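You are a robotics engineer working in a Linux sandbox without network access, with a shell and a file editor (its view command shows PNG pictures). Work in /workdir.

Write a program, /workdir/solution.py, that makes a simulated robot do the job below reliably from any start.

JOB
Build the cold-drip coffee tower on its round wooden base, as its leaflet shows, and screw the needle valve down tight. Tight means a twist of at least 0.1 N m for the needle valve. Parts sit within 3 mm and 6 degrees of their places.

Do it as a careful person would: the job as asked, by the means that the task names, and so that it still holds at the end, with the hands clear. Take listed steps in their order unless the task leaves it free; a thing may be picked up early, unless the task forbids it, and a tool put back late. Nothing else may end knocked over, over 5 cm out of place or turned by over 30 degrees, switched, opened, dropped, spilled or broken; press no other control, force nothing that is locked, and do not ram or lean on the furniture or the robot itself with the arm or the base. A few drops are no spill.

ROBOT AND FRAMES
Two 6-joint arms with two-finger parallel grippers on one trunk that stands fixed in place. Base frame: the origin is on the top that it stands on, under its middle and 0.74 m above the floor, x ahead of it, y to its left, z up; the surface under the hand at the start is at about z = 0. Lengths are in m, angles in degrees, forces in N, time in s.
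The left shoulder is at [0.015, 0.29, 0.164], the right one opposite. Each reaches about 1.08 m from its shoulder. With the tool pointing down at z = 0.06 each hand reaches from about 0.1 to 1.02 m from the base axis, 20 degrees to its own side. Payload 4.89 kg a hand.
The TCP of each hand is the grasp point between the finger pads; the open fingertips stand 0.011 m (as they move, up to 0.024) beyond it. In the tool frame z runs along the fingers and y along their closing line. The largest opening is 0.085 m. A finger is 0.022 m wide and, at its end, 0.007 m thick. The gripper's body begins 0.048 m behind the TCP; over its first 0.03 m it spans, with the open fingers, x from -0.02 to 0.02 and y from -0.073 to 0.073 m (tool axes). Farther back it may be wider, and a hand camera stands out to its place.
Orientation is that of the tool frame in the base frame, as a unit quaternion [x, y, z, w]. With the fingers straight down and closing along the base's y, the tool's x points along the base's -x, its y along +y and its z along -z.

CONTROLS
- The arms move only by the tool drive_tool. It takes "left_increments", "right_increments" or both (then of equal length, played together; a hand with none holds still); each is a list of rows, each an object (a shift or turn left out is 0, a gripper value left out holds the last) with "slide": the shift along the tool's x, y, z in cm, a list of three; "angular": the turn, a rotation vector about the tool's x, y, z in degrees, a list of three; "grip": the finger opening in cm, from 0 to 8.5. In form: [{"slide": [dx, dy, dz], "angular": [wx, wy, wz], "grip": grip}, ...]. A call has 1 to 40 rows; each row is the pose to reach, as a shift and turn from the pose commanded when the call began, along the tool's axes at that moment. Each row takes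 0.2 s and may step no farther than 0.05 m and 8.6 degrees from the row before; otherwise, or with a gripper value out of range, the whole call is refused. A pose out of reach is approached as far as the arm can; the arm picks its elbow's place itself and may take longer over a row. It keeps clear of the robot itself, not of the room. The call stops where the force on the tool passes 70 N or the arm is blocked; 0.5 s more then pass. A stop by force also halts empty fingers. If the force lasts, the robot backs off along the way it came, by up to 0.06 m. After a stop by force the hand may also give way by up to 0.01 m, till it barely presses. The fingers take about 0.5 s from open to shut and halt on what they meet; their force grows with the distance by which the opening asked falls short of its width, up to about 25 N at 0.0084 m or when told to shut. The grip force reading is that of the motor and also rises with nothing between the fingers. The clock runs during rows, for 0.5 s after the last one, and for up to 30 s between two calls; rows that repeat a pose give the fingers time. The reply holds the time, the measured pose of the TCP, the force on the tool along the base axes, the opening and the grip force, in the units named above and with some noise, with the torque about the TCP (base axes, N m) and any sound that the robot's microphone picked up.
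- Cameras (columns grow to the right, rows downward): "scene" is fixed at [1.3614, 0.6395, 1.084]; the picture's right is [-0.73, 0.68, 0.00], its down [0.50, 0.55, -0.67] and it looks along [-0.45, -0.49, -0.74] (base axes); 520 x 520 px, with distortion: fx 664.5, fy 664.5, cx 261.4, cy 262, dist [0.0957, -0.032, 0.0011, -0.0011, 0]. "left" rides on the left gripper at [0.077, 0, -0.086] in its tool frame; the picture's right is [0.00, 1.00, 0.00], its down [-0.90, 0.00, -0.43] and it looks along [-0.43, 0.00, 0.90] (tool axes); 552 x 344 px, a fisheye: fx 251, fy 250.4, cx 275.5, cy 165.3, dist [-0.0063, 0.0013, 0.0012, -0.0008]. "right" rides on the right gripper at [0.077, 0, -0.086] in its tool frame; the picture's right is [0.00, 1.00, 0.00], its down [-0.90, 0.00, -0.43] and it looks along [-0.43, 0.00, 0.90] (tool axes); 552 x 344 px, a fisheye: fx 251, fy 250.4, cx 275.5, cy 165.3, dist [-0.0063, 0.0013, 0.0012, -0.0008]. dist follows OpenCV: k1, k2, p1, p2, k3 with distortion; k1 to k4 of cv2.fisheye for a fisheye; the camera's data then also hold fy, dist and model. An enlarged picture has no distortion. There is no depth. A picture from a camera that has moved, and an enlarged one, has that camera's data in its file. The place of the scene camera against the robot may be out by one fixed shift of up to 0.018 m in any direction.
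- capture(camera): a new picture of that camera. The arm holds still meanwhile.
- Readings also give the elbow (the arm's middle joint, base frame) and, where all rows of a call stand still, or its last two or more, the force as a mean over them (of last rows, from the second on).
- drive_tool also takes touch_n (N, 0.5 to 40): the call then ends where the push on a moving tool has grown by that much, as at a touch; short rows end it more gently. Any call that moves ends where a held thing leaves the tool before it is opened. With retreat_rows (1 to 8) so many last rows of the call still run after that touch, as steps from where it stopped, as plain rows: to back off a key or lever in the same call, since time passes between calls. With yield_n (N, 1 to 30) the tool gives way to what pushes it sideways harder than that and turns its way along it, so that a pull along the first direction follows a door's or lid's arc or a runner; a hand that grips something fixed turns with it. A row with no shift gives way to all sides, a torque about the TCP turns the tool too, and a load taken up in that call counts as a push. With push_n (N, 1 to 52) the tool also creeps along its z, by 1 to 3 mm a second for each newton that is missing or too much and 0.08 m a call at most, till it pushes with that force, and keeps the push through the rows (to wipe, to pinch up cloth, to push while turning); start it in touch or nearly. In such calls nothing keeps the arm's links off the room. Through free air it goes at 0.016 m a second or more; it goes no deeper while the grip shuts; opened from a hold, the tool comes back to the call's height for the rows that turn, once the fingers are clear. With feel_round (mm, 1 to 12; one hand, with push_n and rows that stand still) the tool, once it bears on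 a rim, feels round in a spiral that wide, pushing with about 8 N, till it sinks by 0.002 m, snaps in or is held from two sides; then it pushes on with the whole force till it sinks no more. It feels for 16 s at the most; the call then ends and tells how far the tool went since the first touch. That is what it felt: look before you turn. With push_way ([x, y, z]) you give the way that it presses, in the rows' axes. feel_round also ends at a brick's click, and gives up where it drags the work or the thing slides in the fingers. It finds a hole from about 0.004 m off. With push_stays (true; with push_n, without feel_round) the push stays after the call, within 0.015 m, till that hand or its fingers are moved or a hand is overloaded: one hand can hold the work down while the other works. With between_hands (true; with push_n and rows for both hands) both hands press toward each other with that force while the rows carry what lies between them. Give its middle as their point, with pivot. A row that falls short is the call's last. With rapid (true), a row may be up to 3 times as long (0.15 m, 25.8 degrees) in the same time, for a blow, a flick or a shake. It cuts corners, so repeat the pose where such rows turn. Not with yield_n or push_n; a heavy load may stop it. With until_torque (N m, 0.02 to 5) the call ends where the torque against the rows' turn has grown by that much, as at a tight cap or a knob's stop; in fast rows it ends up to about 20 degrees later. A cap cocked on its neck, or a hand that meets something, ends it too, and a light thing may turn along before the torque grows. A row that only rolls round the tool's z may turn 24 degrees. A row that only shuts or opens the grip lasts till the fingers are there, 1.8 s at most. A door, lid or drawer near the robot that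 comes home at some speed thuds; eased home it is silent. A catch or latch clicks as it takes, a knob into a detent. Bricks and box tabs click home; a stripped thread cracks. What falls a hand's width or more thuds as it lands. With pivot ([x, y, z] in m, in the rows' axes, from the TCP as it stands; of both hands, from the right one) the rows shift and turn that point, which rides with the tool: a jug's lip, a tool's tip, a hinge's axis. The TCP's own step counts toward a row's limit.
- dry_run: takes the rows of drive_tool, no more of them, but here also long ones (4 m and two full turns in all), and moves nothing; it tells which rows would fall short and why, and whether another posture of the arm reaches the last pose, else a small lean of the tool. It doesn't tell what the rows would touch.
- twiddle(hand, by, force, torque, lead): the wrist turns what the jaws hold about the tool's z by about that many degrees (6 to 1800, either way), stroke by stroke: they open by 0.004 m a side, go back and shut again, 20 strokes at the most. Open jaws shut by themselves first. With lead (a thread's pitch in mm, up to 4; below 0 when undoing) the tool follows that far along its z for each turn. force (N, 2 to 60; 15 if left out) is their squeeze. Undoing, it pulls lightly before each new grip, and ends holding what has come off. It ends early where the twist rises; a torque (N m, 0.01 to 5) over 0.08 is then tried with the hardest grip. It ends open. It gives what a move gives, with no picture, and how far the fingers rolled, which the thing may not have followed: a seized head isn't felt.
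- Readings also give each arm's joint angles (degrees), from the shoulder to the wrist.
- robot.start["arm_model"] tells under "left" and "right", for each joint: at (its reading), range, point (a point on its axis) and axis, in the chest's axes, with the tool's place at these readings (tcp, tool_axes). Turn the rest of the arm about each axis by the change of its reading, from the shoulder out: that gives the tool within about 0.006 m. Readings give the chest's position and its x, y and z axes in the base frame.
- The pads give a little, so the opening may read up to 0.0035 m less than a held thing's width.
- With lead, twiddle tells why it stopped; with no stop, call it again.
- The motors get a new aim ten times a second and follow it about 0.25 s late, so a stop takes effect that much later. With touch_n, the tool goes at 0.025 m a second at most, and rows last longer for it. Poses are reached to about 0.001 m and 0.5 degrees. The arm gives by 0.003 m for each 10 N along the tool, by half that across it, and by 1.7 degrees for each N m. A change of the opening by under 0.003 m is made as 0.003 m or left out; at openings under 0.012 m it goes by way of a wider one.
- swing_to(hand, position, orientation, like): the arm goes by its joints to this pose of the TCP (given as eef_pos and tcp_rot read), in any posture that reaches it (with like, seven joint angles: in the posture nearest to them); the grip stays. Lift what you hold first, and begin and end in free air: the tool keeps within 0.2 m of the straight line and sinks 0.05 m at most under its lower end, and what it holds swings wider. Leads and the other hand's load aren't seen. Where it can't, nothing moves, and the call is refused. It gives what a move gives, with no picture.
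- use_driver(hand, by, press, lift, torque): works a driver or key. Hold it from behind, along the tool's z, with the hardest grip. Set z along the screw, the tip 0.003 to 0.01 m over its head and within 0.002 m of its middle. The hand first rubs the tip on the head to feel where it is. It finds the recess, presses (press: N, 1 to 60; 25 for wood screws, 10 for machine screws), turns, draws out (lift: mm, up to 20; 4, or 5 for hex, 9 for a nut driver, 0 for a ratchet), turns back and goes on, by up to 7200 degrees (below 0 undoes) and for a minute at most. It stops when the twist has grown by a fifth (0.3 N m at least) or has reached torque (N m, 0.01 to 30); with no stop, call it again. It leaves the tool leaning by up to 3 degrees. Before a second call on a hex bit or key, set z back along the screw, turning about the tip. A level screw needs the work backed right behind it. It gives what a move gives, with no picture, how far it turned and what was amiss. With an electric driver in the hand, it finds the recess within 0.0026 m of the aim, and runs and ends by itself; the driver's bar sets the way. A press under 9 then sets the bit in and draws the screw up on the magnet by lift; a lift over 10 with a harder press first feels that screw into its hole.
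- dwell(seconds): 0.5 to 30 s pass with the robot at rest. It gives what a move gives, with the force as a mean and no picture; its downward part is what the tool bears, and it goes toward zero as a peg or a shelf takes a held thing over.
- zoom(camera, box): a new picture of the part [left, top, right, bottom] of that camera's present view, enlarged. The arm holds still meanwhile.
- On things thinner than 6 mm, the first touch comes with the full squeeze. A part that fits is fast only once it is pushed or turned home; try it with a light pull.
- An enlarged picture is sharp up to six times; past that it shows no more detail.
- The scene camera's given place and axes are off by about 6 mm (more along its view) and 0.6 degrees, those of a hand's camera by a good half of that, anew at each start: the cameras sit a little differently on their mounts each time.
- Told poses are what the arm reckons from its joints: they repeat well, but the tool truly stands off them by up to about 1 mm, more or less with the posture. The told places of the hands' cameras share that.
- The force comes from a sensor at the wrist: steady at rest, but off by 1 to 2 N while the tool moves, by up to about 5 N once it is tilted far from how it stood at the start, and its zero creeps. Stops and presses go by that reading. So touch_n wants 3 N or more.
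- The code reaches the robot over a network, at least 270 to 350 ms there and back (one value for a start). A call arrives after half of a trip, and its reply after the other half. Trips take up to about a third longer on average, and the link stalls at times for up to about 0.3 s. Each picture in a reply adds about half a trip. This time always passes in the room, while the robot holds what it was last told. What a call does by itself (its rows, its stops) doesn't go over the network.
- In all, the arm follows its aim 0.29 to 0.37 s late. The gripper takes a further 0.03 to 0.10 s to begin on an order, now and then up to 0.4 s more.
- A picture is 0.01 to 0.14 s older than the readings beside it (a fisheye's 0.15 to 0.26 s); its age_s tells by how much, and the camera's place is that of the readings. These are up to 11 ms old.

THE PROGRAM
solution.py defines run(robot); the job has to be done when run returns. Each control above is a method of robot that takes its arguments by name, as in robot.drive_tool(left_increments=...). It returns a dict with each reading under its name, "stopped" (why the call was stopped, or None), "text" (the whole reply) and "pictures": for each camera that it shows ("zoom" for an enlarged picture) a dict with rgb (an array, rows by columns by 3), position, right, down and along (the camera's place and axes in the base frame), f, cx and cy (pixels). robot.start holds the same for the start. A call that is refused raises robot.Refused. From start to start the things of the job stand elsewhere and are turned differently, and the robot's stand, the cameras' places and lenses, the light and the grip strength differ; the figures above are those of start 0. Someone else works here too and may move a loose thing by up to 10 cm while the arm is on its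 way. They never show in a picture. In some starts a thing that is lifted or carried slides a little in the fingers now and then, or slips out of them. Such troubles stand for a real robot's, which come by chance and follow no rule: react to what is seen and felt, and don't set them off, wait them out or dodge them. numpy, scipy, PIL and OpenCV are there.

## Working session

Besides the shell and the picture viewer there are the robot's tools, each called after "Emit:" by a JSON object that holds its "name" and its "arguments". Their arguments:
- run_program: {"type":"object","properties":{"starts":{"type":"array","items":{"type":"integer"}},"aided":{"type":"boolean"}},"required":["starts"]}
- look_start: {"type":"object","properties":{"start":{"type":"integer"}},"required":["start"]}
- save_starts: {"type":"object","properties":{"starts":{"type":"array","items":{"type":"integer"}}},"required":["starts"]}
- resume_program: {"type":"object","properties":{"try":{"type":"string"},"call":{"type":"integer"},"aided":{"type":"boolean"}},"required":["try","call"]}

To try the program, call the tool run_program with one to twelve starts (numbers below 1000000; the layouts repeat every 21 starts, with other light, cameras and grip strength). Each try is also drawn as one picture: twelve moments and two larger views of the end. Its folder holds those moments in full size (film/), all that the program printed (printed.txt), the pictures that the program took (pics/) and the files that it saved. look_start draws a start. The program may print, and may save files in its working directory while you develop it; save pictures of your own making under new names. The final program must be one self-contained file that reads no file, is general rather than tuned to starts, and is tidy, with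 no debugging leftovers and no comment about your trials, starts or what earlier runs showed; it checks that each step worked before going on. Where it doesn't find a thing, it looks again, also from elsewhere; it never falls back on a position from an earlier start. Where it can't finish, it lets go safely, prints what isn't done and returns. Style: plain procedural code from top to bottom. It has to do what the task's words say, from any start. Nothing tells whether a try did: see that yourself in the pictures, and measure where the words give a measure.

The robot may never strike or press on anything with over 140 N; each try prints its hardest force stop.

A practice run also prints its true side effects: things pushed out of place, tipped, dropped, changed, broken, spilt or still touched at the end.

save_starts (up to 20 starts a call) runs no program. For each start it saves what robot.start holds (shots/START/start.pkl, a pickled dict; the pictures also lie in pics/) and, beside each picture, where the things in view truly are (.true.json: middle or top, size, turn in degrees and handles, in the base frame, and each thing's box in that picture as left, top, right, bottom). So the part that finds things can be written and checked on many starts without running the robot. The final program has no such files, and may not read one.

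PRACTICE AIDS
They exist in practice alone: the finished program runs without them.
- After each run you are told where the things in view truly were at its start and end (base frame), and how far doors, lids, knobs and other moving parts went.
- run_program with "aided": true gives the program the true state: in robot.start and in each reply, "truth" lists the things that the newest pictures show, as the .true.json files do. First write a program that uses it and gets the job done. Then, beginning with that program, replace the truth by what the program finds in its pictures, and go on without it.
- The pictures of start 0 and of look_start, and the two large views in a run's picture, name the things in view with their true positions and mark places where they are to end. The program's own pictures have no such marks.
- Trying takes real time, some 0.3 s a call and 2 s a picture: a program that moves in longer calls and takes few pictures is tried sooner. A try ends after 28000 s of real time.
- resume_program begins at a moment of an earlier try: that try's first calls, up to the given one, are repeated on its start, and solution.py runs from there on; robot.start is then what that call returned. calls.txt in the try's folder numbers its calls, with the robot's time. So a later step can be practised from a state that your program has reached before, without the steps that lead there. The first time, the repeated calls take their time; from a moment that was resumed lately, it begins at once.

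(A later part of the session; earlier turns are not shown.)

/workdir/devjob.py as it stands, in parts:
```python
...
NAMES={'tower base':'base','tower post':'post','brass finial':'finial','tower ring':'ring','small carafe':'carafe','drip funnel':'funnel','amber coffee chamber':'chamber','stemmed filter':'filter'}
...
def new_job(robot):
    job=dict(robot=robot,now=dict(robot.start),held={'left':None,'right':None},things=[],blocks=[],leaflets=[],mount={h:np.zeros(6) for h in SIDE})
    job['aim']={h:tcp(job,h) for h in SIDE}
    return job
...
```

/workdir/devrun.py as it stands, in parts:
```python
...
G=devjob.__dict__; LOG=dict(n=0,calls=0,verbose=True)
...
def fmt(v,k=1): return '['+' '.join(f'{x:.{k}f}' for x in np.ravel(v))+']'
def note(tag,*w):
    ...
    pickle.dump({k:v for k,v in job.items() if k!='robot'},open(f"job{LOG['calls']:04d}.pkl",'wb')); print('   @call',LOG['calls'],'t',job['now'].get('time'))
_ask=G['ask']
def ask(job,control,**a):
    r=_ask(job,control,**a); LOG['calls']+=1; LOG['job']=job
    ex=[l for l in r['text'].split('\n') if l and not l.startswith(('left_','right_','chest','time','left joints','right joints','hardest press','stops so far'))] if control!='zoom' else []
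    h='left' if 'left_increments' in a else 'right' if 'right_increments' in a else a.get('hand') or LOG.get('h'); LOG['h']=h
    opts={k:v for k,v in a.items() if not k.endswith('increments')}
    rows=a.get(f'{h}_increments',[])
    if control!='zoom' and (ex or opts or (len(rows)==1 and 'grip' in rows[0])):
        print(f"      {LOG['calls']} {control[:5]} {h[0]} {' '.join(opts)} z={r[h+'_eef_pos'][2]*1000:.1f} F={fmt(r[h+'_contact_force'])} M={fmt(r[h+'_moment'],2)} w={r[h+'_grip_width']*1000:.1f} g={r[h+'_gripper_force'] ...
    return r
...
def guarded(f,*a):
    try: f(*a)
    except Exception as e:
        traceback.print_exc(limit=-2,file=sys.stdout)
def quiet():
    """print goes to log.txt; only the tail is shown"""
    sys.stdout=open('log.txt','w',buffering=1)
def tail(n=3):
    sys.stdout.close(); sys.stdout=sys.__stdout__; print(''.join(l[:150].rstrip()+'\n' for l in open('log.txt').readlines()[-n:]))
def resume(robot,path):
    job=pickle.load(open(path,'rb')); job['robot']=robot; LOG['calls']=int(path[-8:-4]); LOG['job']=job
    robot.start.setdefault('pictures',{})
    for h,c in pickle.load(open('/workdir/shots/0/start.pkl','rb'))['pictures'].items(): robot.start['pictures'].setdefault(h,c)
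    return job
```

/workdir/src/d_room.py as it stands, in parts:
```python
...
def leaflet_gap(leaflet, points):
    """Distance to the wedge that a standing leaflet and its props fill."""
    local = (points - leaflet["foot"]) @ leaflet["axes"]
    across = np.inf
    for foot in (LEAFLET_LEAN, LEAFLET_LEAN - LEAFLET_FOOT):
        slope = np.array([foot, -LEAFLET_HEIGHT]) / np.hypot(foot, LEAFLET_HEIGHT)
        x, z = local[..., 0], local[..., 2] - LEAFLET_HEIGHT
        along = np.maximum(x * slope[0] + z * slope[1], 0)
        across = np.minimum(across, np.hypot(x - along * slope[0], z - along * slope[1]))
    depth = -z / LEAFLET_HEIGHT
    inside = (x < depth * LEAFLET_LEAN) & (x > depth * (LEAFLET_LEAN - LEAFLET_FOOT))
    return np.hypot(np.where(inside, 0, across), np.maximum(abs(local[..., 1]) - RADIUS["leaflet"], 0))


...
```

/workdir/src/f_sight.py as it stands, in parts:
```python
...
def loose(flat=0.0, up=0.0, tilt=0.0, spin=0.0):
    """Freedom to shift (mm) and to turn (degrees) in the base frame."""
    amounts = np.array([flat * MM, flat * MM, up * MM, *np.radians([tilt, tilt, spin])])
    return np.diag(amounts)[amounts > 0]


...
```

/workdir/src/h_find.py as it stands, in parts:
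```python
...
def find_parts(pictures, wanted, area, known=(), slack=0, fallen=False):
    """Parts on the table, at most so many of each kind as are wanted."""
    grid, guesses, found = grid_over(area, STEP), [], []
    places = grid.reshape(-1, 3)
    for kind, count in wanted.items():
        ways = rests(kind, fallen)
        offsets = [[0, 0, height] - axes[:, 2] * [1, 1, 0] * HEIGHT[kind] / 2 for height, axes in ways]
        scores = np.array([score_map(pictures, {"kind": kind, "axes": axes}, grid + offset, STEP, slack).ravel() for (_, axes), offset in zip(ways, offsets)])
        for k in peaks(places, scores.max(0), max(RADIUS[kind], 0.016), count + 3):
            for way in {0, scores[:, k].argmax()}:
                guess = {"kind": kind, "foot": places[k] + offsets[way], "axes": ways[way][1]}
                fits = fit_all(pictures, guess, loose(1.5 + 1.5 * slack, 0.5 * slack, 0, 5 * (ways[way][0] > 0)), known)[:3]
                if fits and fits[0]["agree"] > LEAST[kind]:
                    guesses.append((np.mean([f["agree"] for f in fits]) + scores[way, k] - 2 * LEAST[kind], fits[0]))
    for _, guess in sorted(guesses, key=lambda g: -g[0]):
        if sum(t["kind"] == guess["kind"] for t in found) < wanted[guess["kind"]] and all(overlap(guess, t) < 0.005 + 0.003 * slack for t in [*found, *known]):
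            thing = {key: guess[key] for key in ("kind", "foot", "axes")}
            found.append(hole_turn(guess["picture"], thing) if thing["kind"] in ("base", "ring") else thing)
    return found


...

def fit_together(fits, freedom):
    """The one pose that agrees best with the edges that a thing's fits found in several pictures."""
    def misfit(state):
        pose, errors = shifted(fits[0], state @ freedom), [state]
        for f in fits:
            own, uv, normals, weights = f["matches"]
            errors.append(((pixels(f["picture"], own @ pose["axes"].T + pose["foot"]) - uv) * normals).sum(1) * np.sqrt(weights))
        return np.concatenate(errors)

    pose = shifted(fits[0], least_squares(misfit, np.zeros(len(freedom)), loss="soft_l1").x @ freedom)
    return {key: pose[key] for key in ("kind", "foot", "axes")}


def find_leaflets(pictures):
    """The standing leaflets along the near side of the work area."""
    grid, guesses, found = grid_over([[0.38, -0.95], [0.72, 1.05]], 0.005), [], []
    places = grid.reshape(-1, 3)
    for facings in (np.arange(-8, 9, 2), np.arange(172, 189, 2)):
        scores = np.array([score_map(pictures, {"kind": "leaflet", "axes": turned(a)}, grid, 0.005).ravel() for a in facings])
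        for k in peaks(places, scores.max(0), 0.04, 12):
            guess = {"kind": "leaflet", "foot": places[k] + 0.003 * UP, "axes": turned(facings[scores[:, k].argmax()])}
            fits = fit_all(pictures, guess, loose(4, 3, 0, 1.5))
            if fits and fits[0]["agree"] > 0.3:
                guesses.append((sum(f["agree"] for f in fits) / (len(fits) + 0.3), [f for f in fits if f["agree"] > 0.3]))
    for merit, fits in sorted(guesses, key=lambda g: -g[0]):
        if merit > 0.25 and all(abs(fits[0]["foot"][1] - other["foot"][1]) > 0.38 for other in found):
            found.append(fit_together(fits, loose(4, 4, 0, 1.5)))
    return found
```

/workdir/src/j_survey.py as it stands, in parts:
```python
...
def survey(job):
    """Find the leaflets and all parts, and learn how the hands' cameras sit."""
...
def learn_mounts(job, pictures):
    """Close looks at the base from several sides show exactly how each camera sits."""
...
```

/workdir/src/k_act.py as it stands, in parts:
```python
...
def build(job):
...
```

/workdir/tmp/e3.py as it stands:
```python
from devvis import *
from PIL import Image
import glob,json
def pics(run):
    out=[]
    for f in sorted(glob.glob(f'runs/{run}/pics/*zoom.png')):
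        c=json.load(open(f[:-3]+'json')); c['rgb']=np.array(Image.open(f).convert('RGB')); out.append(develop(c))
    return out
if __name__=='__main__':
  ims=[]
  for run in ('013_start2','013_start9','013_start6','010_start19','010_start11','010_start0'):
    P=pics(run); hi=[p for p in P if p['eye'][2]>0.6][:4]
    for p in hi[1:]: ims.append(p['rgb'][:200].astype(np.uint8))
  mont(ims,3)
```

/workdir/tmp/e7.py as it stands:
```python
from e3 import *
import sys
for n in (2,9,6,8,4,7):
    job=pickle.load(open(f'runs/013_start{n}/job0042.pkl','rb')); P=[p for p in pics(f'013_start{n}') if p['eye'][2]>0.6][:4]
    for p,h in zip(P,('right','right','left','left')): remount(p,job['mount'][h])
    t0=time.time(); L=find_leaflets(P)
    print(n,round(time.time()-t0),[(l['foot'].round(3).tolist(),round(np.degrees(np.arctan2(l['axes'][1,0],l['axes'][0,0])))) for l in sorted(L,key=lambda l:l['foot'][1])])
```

```bash
cd /workdir; python3 - <<'E'
s=open('src/h_find.py').read()
a=s.index("def fit_together"); b=s.index("def find_leaflets")
s=s[:a]+s[b:]
s=s.replace('"foot": places[k] + 0.003 * UP,','"foot": places[k],').replace("loose(4, 3, 0, 1.5))\n            if fits","loose(4, 0, 0, 1.5))\n            if fits")
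s=s.replace("""[f for f in fits if f["agree"] > 0.3]))""","fits[0]))")
a=s.index("    for merit, fits in sorted(guesses")
s=s[:a]+'''    for merit, best in sorted(guesses, key=lambda g: -g[0]):
        if merit > 0.25 and all(abs(best["foot"][1] - other["foot"][1]) > 0.38 for other in found):
            found.append({key: best[key] for key in ("kind", "foot", "axes")})
    return found
'''
open('src/h_find.py','w').write(s)
s=open('src/d_room.py').read()
s=s.replace('''    local = (points - leaflet["foot"]) @ leaflet["axes"]
    across''','''    local = (points - leaflet["foot"] - 0.006 * UP) @ leaflet["axes"]
    across''')
open('src/d_room.py','w').write(s)
s=open('devrun.py').read()
s=s.replace('''    ex=[l for l in r['text']''','''    watch(job,r)
    ex=[l for l in r['text']''')
s=s.replace('''_ask=G['ask']''','''def watch(job,r):
    T=r.get('truth')
    if not T: return
    old=LOG.setdefault('truth',{}); now={}
    for t in T: now.setdefault(t['name'],[]).append(np.array(t['centre']))
    held=[t['kind'] for t in job['held'].values() if t is not None]
    for name,L in now.items():
        for c in L:
            if name in old and min(np.linalg.norm(c-o) for o in old[name])>0.004 and NAMES[name] not in held:
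                print(f"  TRUTH @{LOG['calls']} {NAMES[name]} now at {fmt(c*1000,0)}"); old[name].append(c)
        if name not in old: old[name]=L
_ask=G['ask']''')
s=s.replace('''def resume(''','''def begin(robot):
    job=new_job(robot); LOG['job']=job; pickle.dump(robot.start.get('truth'),open('truth.pkl','wb')); watch(job,robot.start); return job
def keep(pictures,name):
    pickle.dump([{k:(v.round().astype(np.uint8) if k=='rgb' else v) for k,v in p.items() if k not in('slopes','maps','table')} for p in pictures],open(name,'wb'))
def resume(''')
open('devrun.py','w').write(s)
E
./py tmp/e7.py
cat > solution.py <<'E'
import sys; sys.path.insert(0,'/workdir')
from devrun import *
def go(robot):
    job=begin(robot); low=survey(job); keep(low,'low.pkl'); note('plan','surveyed'); print(len(job['things']),'things',len(job['leaflets']),'leaflets')
    learn_mounts(job,low); build(job)
def run(robot):
    quiet(); guarded(go,robot); tail(1)
E
```

```text
2 1 [([0.481, -0.772, 0.0], 0), ([0.596, -0.3, 0.0], -180), ([0.498, 0.192, 0.0], 1), ([0.596, 0.655, 0.0], -180)]
9 1 [([0.485, -0.569, 0.0], 1), ([0.595, -0.1, 0.0], -180), ([0.475, 0.338, -0.0], 4), ([0.597, 0.852, 0.0], -180)]
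6 1 [([0.484, -0.772, -0.0], 1), ([0.594, -0.3, 0.0], -179), ([0.491, 0.158, 0.0], -2), ([0.596, 0.65, 0.0], -180)]
8 1 [([0.484, -0.569, 0.0], 1), ([0.597, -0.097, 0.0], -180), ([0.493, 0.368, 0.0], 3), ([0.598, 0.853, 0.0], -180)]
4 1 [([0.487, -0.72, 0.0], 1), ([0.596, -0.249, 0.0], -180), ([0.485, 0.239, 0.0], -2), ([0.593, 0.702, 0.0], -179)]
7 1 [([0.483, -0.771, 0.0], 0), ([0.596, -0.3, -0.0], -180), ([0.474, 0.148, 0.0], 0), ([0.595, 0.648, 0.0], -180)]
```

Emit:
{"name": "run_program", "arguments": {"starts": [10,12,13,15,16,17,18], "aided": true}}

```text
start 10: the program ran to its end; ended at 39 s after 22 calls; force stops 0; side effects: none; picture: runs/017_start10/film.png
truly, at the start (base frame, m): tower base middle [0.873, 0.155, 0.01], turned -160.0 degrees; tower post middle [0.733, 0.007, 0.07], turned 90.0 degrees; tower post middle [0.687, -0.119, 0.07], turned 90.0 degrees; tower post middle [0.687, -0.077, 0.07], turned 90.0 degrees; tower post middle [0.687, -0.035, 0.07], turned 90.0 degrees; tower post middle [0.687, 0.007, 0.07], turned 90.0 degrees; tower post middle [0.687, 0.049, 0.07], turned 90.0 degrees; brass finial middle [0.776, -0.02, 0.013], turned -172.0 degrees; brass finial middle [0.845, -0.156, 0.013], turned -14.0 degrees; brass finial middle [0.838, -0.192, 0.013], turned 74.0 degrees; tower ring middle [0.914, 0.581, 0.01], turned -52.0 degrees; tower ring middle [0.697, 0.479, 0.01], turned 93.0 degrees; small carafe middle [0.763, 0.319, 0.036], turned 79.0 degrees; drip funnel middle [0.949, 0.41, 0.009], turned 31.0 degrees; amber coffee chamber middle [0.862, 0.3, 0.033], turned -54.0 degrees; stemmed filter middle [0.692, 0.231, 0.027], turned -100.0 degrees
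truly, at the end (base frame, m): tower base middle [0.873, 0.155, 0.01], turned -160.0 degrees; tower post middle [0.733, 0.007, 0.07], turned 90.0 degrees; tower post middle [0.687, -0.119, 0.07], turned 90.0 degrees; tower post middle [0.687, -0.077, 0.07], turned 90.0 degrees; tower post middle [0.687, -0.035, 0.07], turned 90.0 degrees; tower post middle [0.687, 0.007, 0.07], turned 90.0 degrees; tower post middle [0.687, 0.049, 0.07], turned 90.0 degrees; brass finial middle [0.776, -0.02, 0.013], turned -172.0 degrees; brass finial middle [0.845, -0.156, 0.013], turned -14.0 degrees; brass finial middle [0.838, -0.192, 0.013], turned 74.0 degrees; tower ring middle [0.914, 0.581, 0.01], turned -52.0 degrees; tower ring middle [0.697, 0.479, 0.01], turned 93.0 degrees; small carafe middle [0.763, 0.319, 0.036], turned 79.0 degrees; drip funnel middle [0.949, 0.41, 0.009], turned 31.0 degrees; amber coffee chamber middle [0.862, 0.3, 0.033], turned -54.0 degrees; stemmed filter middle [0.692, 0.231, 0.027], turned -100.0 degrees
devjob.Trouble: no clear way for the right hand

start 12: the program ran to its end; ended at 38 s after 22 calls; force stops 0; side effects: none; picture: runs/017_start12/film.png
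truly, at the start (base frame, m): tower base middle [0.821, 0.004, 0.01], turned 102.0 degrees; tower post middle [0.749, -0.174, 0.07], turned 88.0 degrees; tower post middle [0.699, -0.299, 0.07], turned 88.0 degrees; tower post middle [0.7, -0.257, 0.07], turned 88.0 degrees; tower post middle [0.702, -0.215, 0.07], turned 88.0 degrees; tower post middle [0.703, -0.173, 0.07], turned 88.0 degrees; tower post middle [0.704, -0.131, 0.07], turned 88.0 degrees; brass finial middle [0.912, -0.345, 0.013], turned -70.0 degrees; brass finial middle [0.865, -0.312, 0.013], turned 126.0 degrees; brass finial middle [0.8, -0.399, 0.013], turned 86.0 degrees; tower ring middle [0.916, 0.252, 0.01], turned 84.0 degrees; tower ring middle [0.745, 0.399, 0.01], turned -78.0 degrees; small carafe middle [0.712, 0.199, 0.036], turned -117.0 degrees; drip funnel middle [0.966, 0.056, 0.009], turned -81.0 degrees; amber coffee chamber middle [0.983, -0.075, 0.033], turned 141.0 degrees; stemmed filter middle [0.942, -0.193, 0.027], turned -123.0 degrees
truly, at the end (base frame, m): tower base middle [0.821, 0.004, 0.01], turned 102.0 degrees; tower post middle [0.749, -0.174, 0.07], turned 88.0 degrees; tower post middle [0.699, -0.299, 0.07], turned 88.0 degrees; tower post middle [0.7, -0.257, 0.07], turned 88.0 degrees; tower post middle [0.702, -0.215, 0.07], turned 88.0 degrees; tower post middle [0.703, -0.173, 0.07], turned 88.0 degrees; tower post middle [0.704, -0.131, 0.07], turned 88.0 degrees; brass finial middle [0.912, -0.345, 0.013], turned -70.0 degrees; brass finial middle [0.865, -0.312, 0.013], turned 126.0 degrees; brass finial middle [0.8, -0.399, 0.013], turned 86.0 degrees; tower ring middle [0.916, 0.252, 0.01], turned 84.0 degrees; tower ring middle [0.745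, 0.399, 0.01], turned -78.0 degrees; small carafe middle [0.712, 0.199, 0.036], turned -117.0 degrees; drip funnel middle [0.966, 0.056, 0.009], turned -81.0 degrees; amber coffee chamber middle [0.983, -0.075, 0.033], turned 141.0 degrees; stemmed filter middle [0.942, -0.193, 0.027], turned -123.0 degrees
devjob.Trouble: no clear way for the right hand

start 13: the program ran to its end; ended at 39 s after 22 calls; force stops 0; side effects: none; picture: runs/017_start13/film.png
truly, at the start (base frame, m): tower base middle [0.814, 0.042, 0.01], turned 86.0 degrees; tower post middle [0.751, -0.135, 0.07], turned 91.0 degrees; tower post middle [0.708, -0.262, 0.07], turned 91.0 degrees; tower post middle [0.707, -0.22, 0.07], turned 91.0 degrees; tower post middle [0.706, -0.178, 0.07], turned 91.0 degrees; tower post middle [0.705, -0.136, 0.07], turned 91.0 degrees; tower post middle [0.704, -0.094, 0.07], turned 91.0 degrees; brass finial middle [0.932, -0.213, 0.013], turned 0.0 degrees; brass finial middle [0.992, -0.153, 0.013], turned 20.0 degrees; brass finial middle [0.943, -0.046, 0.013], turned 17.0 degrees; tower ring middle [0.905, 0.361, 0.01], turned 74.0 degrees; tower ring middle [0.717, 0.328, 0.01], turned 93.0 degrees; small carafe middle [0.875, -0.118, 0.036], turned 84.0 degrees; drip funnel middle [0.817, 0.194, 0.009], turned 23.0 degrees; amber coffee chamber middle [0.663, 0.12, 0.033], turned 123.0 degrees; stemmed filter middle [0.984, -0.302, 0.027], turned -121.0 degrees
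truly, at the end (base frame, m): tower base middle [0.814, 0.042, 0.01], turned 86.0 degrees; tower post middle [0.751, -0.135, 0.07], turned 91.0 degrees; tower post middle [0.708, -0.262, 0.07], turned 91.0 degrees; tower post middle [0.707, -0.22, 0.07], turned 91.0 degrees; tower post middle [0.706, -0.178, 0.07], turned 91.0 degrees; tower post middle [0.705, -0.136, 0.07], turned 91.0 degrees; tower post middle [0.704, -0.094, 0.07], turned 91.0 degrees; brass finial middle [0.932, -0.213, 0.013], turned 0.0 degrees; brass finial middle [0.992, -0.153, 0.013], turned 20.0 degrees; brass finial middle [0.943, -0.046, 0.013], turned 17.0 degrees; tower ring middle [0.905, 0.361, 0.01], turned 74.0 degrees; tower ring middle [0.717, 0.328, 0.01], turned 93.0 degrees; small carafe middle [0.875, -0.118, 0.036], turned 84.0 degrees; drip funnel middle [0.817, 0.194, 0.009], turned 23.0 degrees; amber coffee chamber middle [0.663, 0.12, 0.033], turned 123.0 degrees; stemmed filter middle [0.984, -0.302, 0.027], turned -121.0 degrees
devjob.Trouble: no clear way for the right hand

start 15: the program ran to its end; ended at 39 s after 22 calls; force stops 0; side effects: none; picture: runs/017_start15/film.png
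truly, at the start (base frame, m): tower base middle [0.794, 0.226, 0.01], turned -100.0 degrees; tower post middle [0.783, 0.057, 0.07], turned 90.0 degrees; tower post middle [0.737, -0.069, 0.07], turned 90.0 degrees; tower post middle [0.737, -0.027, 0.07], turned 90.0 degrees; tower post middle [0.737, 0.015, 0.07], turned 90.0 degrees; tower post middle [0.737, 0.057, 0.07], turned 90.0 degrees; tower post middle [0.737, 0.099, 0.07], turned 90.0 degrees; brass finial middle [0.825, -0.024, 0.013], turned -68.0 degrees; brass finial middle [0.739, -0.163, 0.013], turned -170.0 degrees; brass finial middle [0.953, 0.086, 0.013], turned -20.0 degrees; tower ring middle [0.96, 0.5, 0.01], turned -168.0 degrees; tower ring middle [0.784, 0.538, 0.01], turned 89.0 degrees; small carafe middle [0.792, 0.4, 0.036], turned 111.0 degrees; drip funnel middle [0.901, 0.359, 0.009], turned 102.0 degrees; amber coffee chamber middle [1.019, 0.257, 0.033], turned 166.0 degrees; stemmed filter middle [1.018, 0.124, 0.027], turned 166.0 degrees
truly, at the end (base frame, m): tower base middle [0.794, 0.226, 0.01], turned -100.0 degrees; tower post middle [0.783, 0.057, 0.07], turned 90.0 degrees; tower post middle [0.737, -0.069, 0.07], turned 90.0 degrees; tower post middle [0.737, -0.027, 0.07], turned 90.0 degrees; tower post middle [0.737, 0.015, 0.07], turned 90.0 degrees; tower post middle [0.737, 0.057, 0.07], turned 90.0 degrees; tower post middle [0.737, 0.099, 0.07], turned 90.0 degrees; brass finial middle [0.825, -0.024, 0.013], turned -68.0 degrees; brass finial middle [0.739, -0.163, 0.013], turned -170.0 degrees; brass finial middle [0.953, 0.086, 0.013], turned -20.0 degrees; tower ring middle [0.96, 0.5, 0.01], turned -168.0 degrees; tower ring middle [0.784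, 0.538, 0.01], turned 89.0 degrees; small carafe middle [0.792, 0.4, 0.036], turned 111.0 degrees; drip funnel middle [0.901, 0.359, 0.009], turned 102.0 degrees; amber coffee chamber middle [1.019, 0.257, 0.033], turned 166.0 degrees; stemmed filter middle [1.018, 0.124, 0.027], turned 166.0 degrees
devjob.Trouble: no clear way for the right hand

start 16: the program ran to its end; ended at 36 s after 22 calls; force stops 0; side effects: none; picture: runs/017_start16/film.png
truly, at the start (base frame, m): tower base middle [0.87, 0.14, 0.01], turned 90.0 degrees; tower post middle [0.783, -0.043, 0.07], turned 90.0 degrees; tower post middle [0.737, -0.169, 0.07], turned 90.0 degrees; tower post middle [0.737, -0.127, 0.07], turned 90.0 degrees; tower post middle [0.737, -0.085, 0.07], turned 90.0 degrees; tower post middle [0.737, -0.043, 0.07], turned 90.0 degrees; tower post middle [0.737, -0.001, 0.07], turned 90.0 degrees; brass finial middle [0.827, -0.006, 0.013], turned 56.0 degrees; brass finial middle [0.841, -0.095, 0.013], turned -106.0 degrees; brass finial middle [0.913, -0.115, 0.013], turned 15.0 degrees; tower ring middle [0.952, 0.497, 0.01], turned -100.0 degrees; tower ring middle [0.779, 0.489, 0.01], turned 3.0 degrees; small carafe middle [0.858, 0.353, 0.036], turned -98.0 degrees; drip funnel middle [0.985, 0.272, 0.009], turned 5.0 degrees; amber coffee chamber middle [0.899, 0.264, 0.033], turned -3.0 degrees; stemmed filter middle [0.751, 0.15, 0.027], turned 10.0 degrees
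truly, at the end (base frame, m): tower base middle [0.87, 0.14, 0.01], turned 90.0 degrees; tower post middle [0.783, -0.043, 0.07], turned 90.0 degrees; tower post middle [0.737, -0.169, 0.07], turned 90.0 degrees; tower post middle [0.737, -0.127, 0.07], turned 90.0 degrees; tower post middle [0.737, -0.085, 0.07], turned 90.0 degrees; tower post middle [0.737, -0.043, 0.07], turned 90.0 degrees; tower post middle [0.737, -0.001, 0.07], turned 90.0 degrees; brass finial middle [0.827, -0.006, 0.013], turned 56.0 degrees; brass finial middle [0.841, -0.095, 0.013], turned -106.0 degrees; brass finial middle [0.913, -0.115, 0.013], turned 15.0 degrees; tower ring middle [0.952, 0.497, 0.01], turned -100.0 degrees; tower ring middle [0.779, 0.489, 0.01], turned 3.0 degrees; small carafe middle [0.858, 0.353, 0.036], turned -98.0 degrees; drip funnel middle [0.985, 0.272, 0.009], turned 5.0 degrees; amber coffee chamber middle [0.899, 0.264, 0.033], turned -3.0 degrees; stemmed filter middle [0.751, 0.15, 0.027], turned 10.0 degrees
devjob.Trouble: no clear way for the right hand

start 17: the program ran to its end; ended at 38 s after 22 calls; force stops 0; side effects: none; picture: runs/017_start17/film.png
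truly, at the start (base frame, m): tower base middle [0.821, -0.009, 0.01], turned 87.0 degrees; tower post middle [0.733, -0.193, 0.07], turned 90.0 degrees; tower post middle [0.687, -0.319, 0.07], turned 90.0 degrees; tower post middle [0.687, -0.277, 0.07], turned 90.0 degrees; tower post middle [0.687, -0.235, 0.07], turned 90.0 degrees; tower post middle [0.687, -0.193, 0.07], turned 90.0 degrees; tower post middle [0.687, -0.151, 0.07], turned 90.0 degrees; brass finial middle [0.785, -0.262, 0.013], turned 3.0 degrees; brass finial middle [0.715, -0.1, 0.013], turned 41.0 degrees; brass finial middle [0.792, -0.347, 0.013], turned 53.0 degrees; tower ring middle [0.901, 0.274, 0.01], turned -110.0 degrees; tower ring middle [0.698, 0.288, 0.01], turned 97.0 degrees; small carafe middle [0.684, 0.091, 0.036], turned -14.0 degrees; drip funnel middle [0.935, 0.136, 0.009], turned 70.0 degrees; amber coffee chamber middle [0.955, 0.048, 0.033], turned -6.0 degrees; stemmed filter middle [0.986, -0.022, 0.027], turned -166.0 degrees
truly, at the end (base frame, m): tower base middle [0.821, -0.009, 0.01], turned 87.0 degrees; tower post middle [0.733, -0.193, 0.07], turned 90.0 degrees; tower post middle [0.687, -0.319, 0.07], turned 90.0 degrees; tower post middle [0.687, -0.277, 0.07], turned 90.0 degrees; tower post middle [0.687, -0.235, 0.07], turned 90.0 degrees; tower post middle [0.687, -0.193, 0.07], turned 90.0 degrees; tower post middle [0.687, -0.151, 0.07], turned 90.0 degrees; brass finial middle [0.785, -0.262, 0.013], turned 3.0 degrees; brass finial middle [0.715, -0.1, 0.013], turned 41.0 degrees; brass finial middle [0.792, -0.347, 0.013], turned 53.0 degrees; tower ring middle [0.901, 0.274, 0.01], turned -110.0 degrees; tower ring middle [0.698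, 0.288, 0.01], turned 97.0 degrees; small carafe middle [0.684, 0.091, 0.036], turned -14.0 degrees; drip funnel middle [0.935, 0.136, 0.009], turned 70.0 degrees; amber coffee chamber middle [0.955, 0.048, 0.033], turned -6.0 degrees; stemmed filter middle [0.986, -0.022, 0.027], turned -166.0 degrees
devjob.Trouble: no clear way for the right hand

start 18: the program ran to its end; ended at 39 s after 22 calls; force stops 0; side effects: none; picture: runs/017_start18/film.png
truly, at the start (base frame, m): tower base middle [0.87, 0.14, 0.01], turned 90.0 degrees; tower post middle [0.785, -0.041, 0.07], turned 87.0 degrees; tower post middle [0.733, -0.164, 0.07], turned 87.0 degrees; tower post middle [0.735, -0.122, 0.07], turned 87.0 degrees; tower post middle [0.737, -0.08, 0.07], turned 87.0 degrees; tower post middle [0.739, -0.038, 0.07], turned 87.0 degrees; tower post middle [0.741, 0.004, 0.07], turned 87.0 degrees; brass finial middle [0.839, -0.027, 0.013], turned 10.0 degrees; brass finial middle [0.859, -0.157, 0.013], turned -133.0 degrees; brass finial middle [0.771, 0.075, 0.013], turned -118.0 degrees; tower ring middle [1.005, 0.467, 0.01], turned -72.0 degrees; tower ring middle [0.804, 0.534, 0.01], turned 6.0 degrees; small carafe middle [0.771, 0.314, 0.036], turned 132.0 degrees; drip funnel middle [1.048, 0.125, 0.009], turned 3.0 degrees; amber coffee chamber middle [0.951, 0.286, 0.033], turned -37.0 degrees; stemmed filter middle [0.911, -0.043, 0.027], turned 86.0 degrees
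truly, at the end (base frame, m): tower base middle [0.87, 0.14, 0.01], turned 90.0 degrees; tower post middle [0.785, -0.041, 0.07], turned 87.0 degrees; tower post middle [0.733, -0.164, 0.07], turned 87.0 degrees; tower post middle [0.735, -0.122, 0.07], turned 87.0 degrees; tower post middle [0.737, -0.08, 0.07], turned 87.0 degrees; tower post middle [0.739, -0.038, 0.07], turned 87.0 degrees; tower post middle [0.741, 0.004, 0.07], turned 87.0 degrees; brass finial middle [0.839, -0.027, 0.013], turned 10.0 degrees; brass finial middle [0.859, -0.157, 0.013], turned -133.0 degrees; brass finial middle [0.771, 0.075, 0.013], turned -118.0 degrees; tower ring middle [1.005, 0.467, 0.01], turned -72.0 degrees; tower ring middle [0.804, 0.534, 0.01], turned 6.0 degrees; small carafe middle [0.771, 0.314, 0.036], turned 132.0 degrees; drip funnel middle [1.048, 0.125, 0.009], turned 3.0 degrees; amber coffee chamber middle [0.951, 0.286, 0.033], turned -37.0 degrees; stemmed filter middle [0.911, -0.043, 0.027], turned 86.0 degrees
devjob.Trouble: no clear way for the right hand
```

```bash
cd /workdir; wc -l src/*.py; ls; ls runs | tail -30
```

```text
   16 src/a_head.py
   84 src/b_arm.py
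   69 src/c_parts.py
  131 src/d_room.py
   80 src/e_move.py
  239 src/f_sight.py
   15 src/g_look.py
  162 src/h_find.py
  109 src/i_plan.py
   61 src/j_survey.py
  159 src/k_act.py
 1125 total
__pycache__
dev.py
devjob.py
devrun.py
devvis.py
kin.py
mont.py
pics
py
runs
shots
solution.py
src
start0
tmp
009_start18
009_start19
009_start5
009_start9
010_start0
010_start1
010_start11
010_start14
010_start19
010_start3
010_start5
010_start9
011_start5
012_start5
013_start2
013_start4
013_start6
013_start7
013_start8
013_start9
014_start2
015_start2
016_start2
017_start10
017_start12
017_start13
017_start15
017_start16
017_start17
017_start18
```

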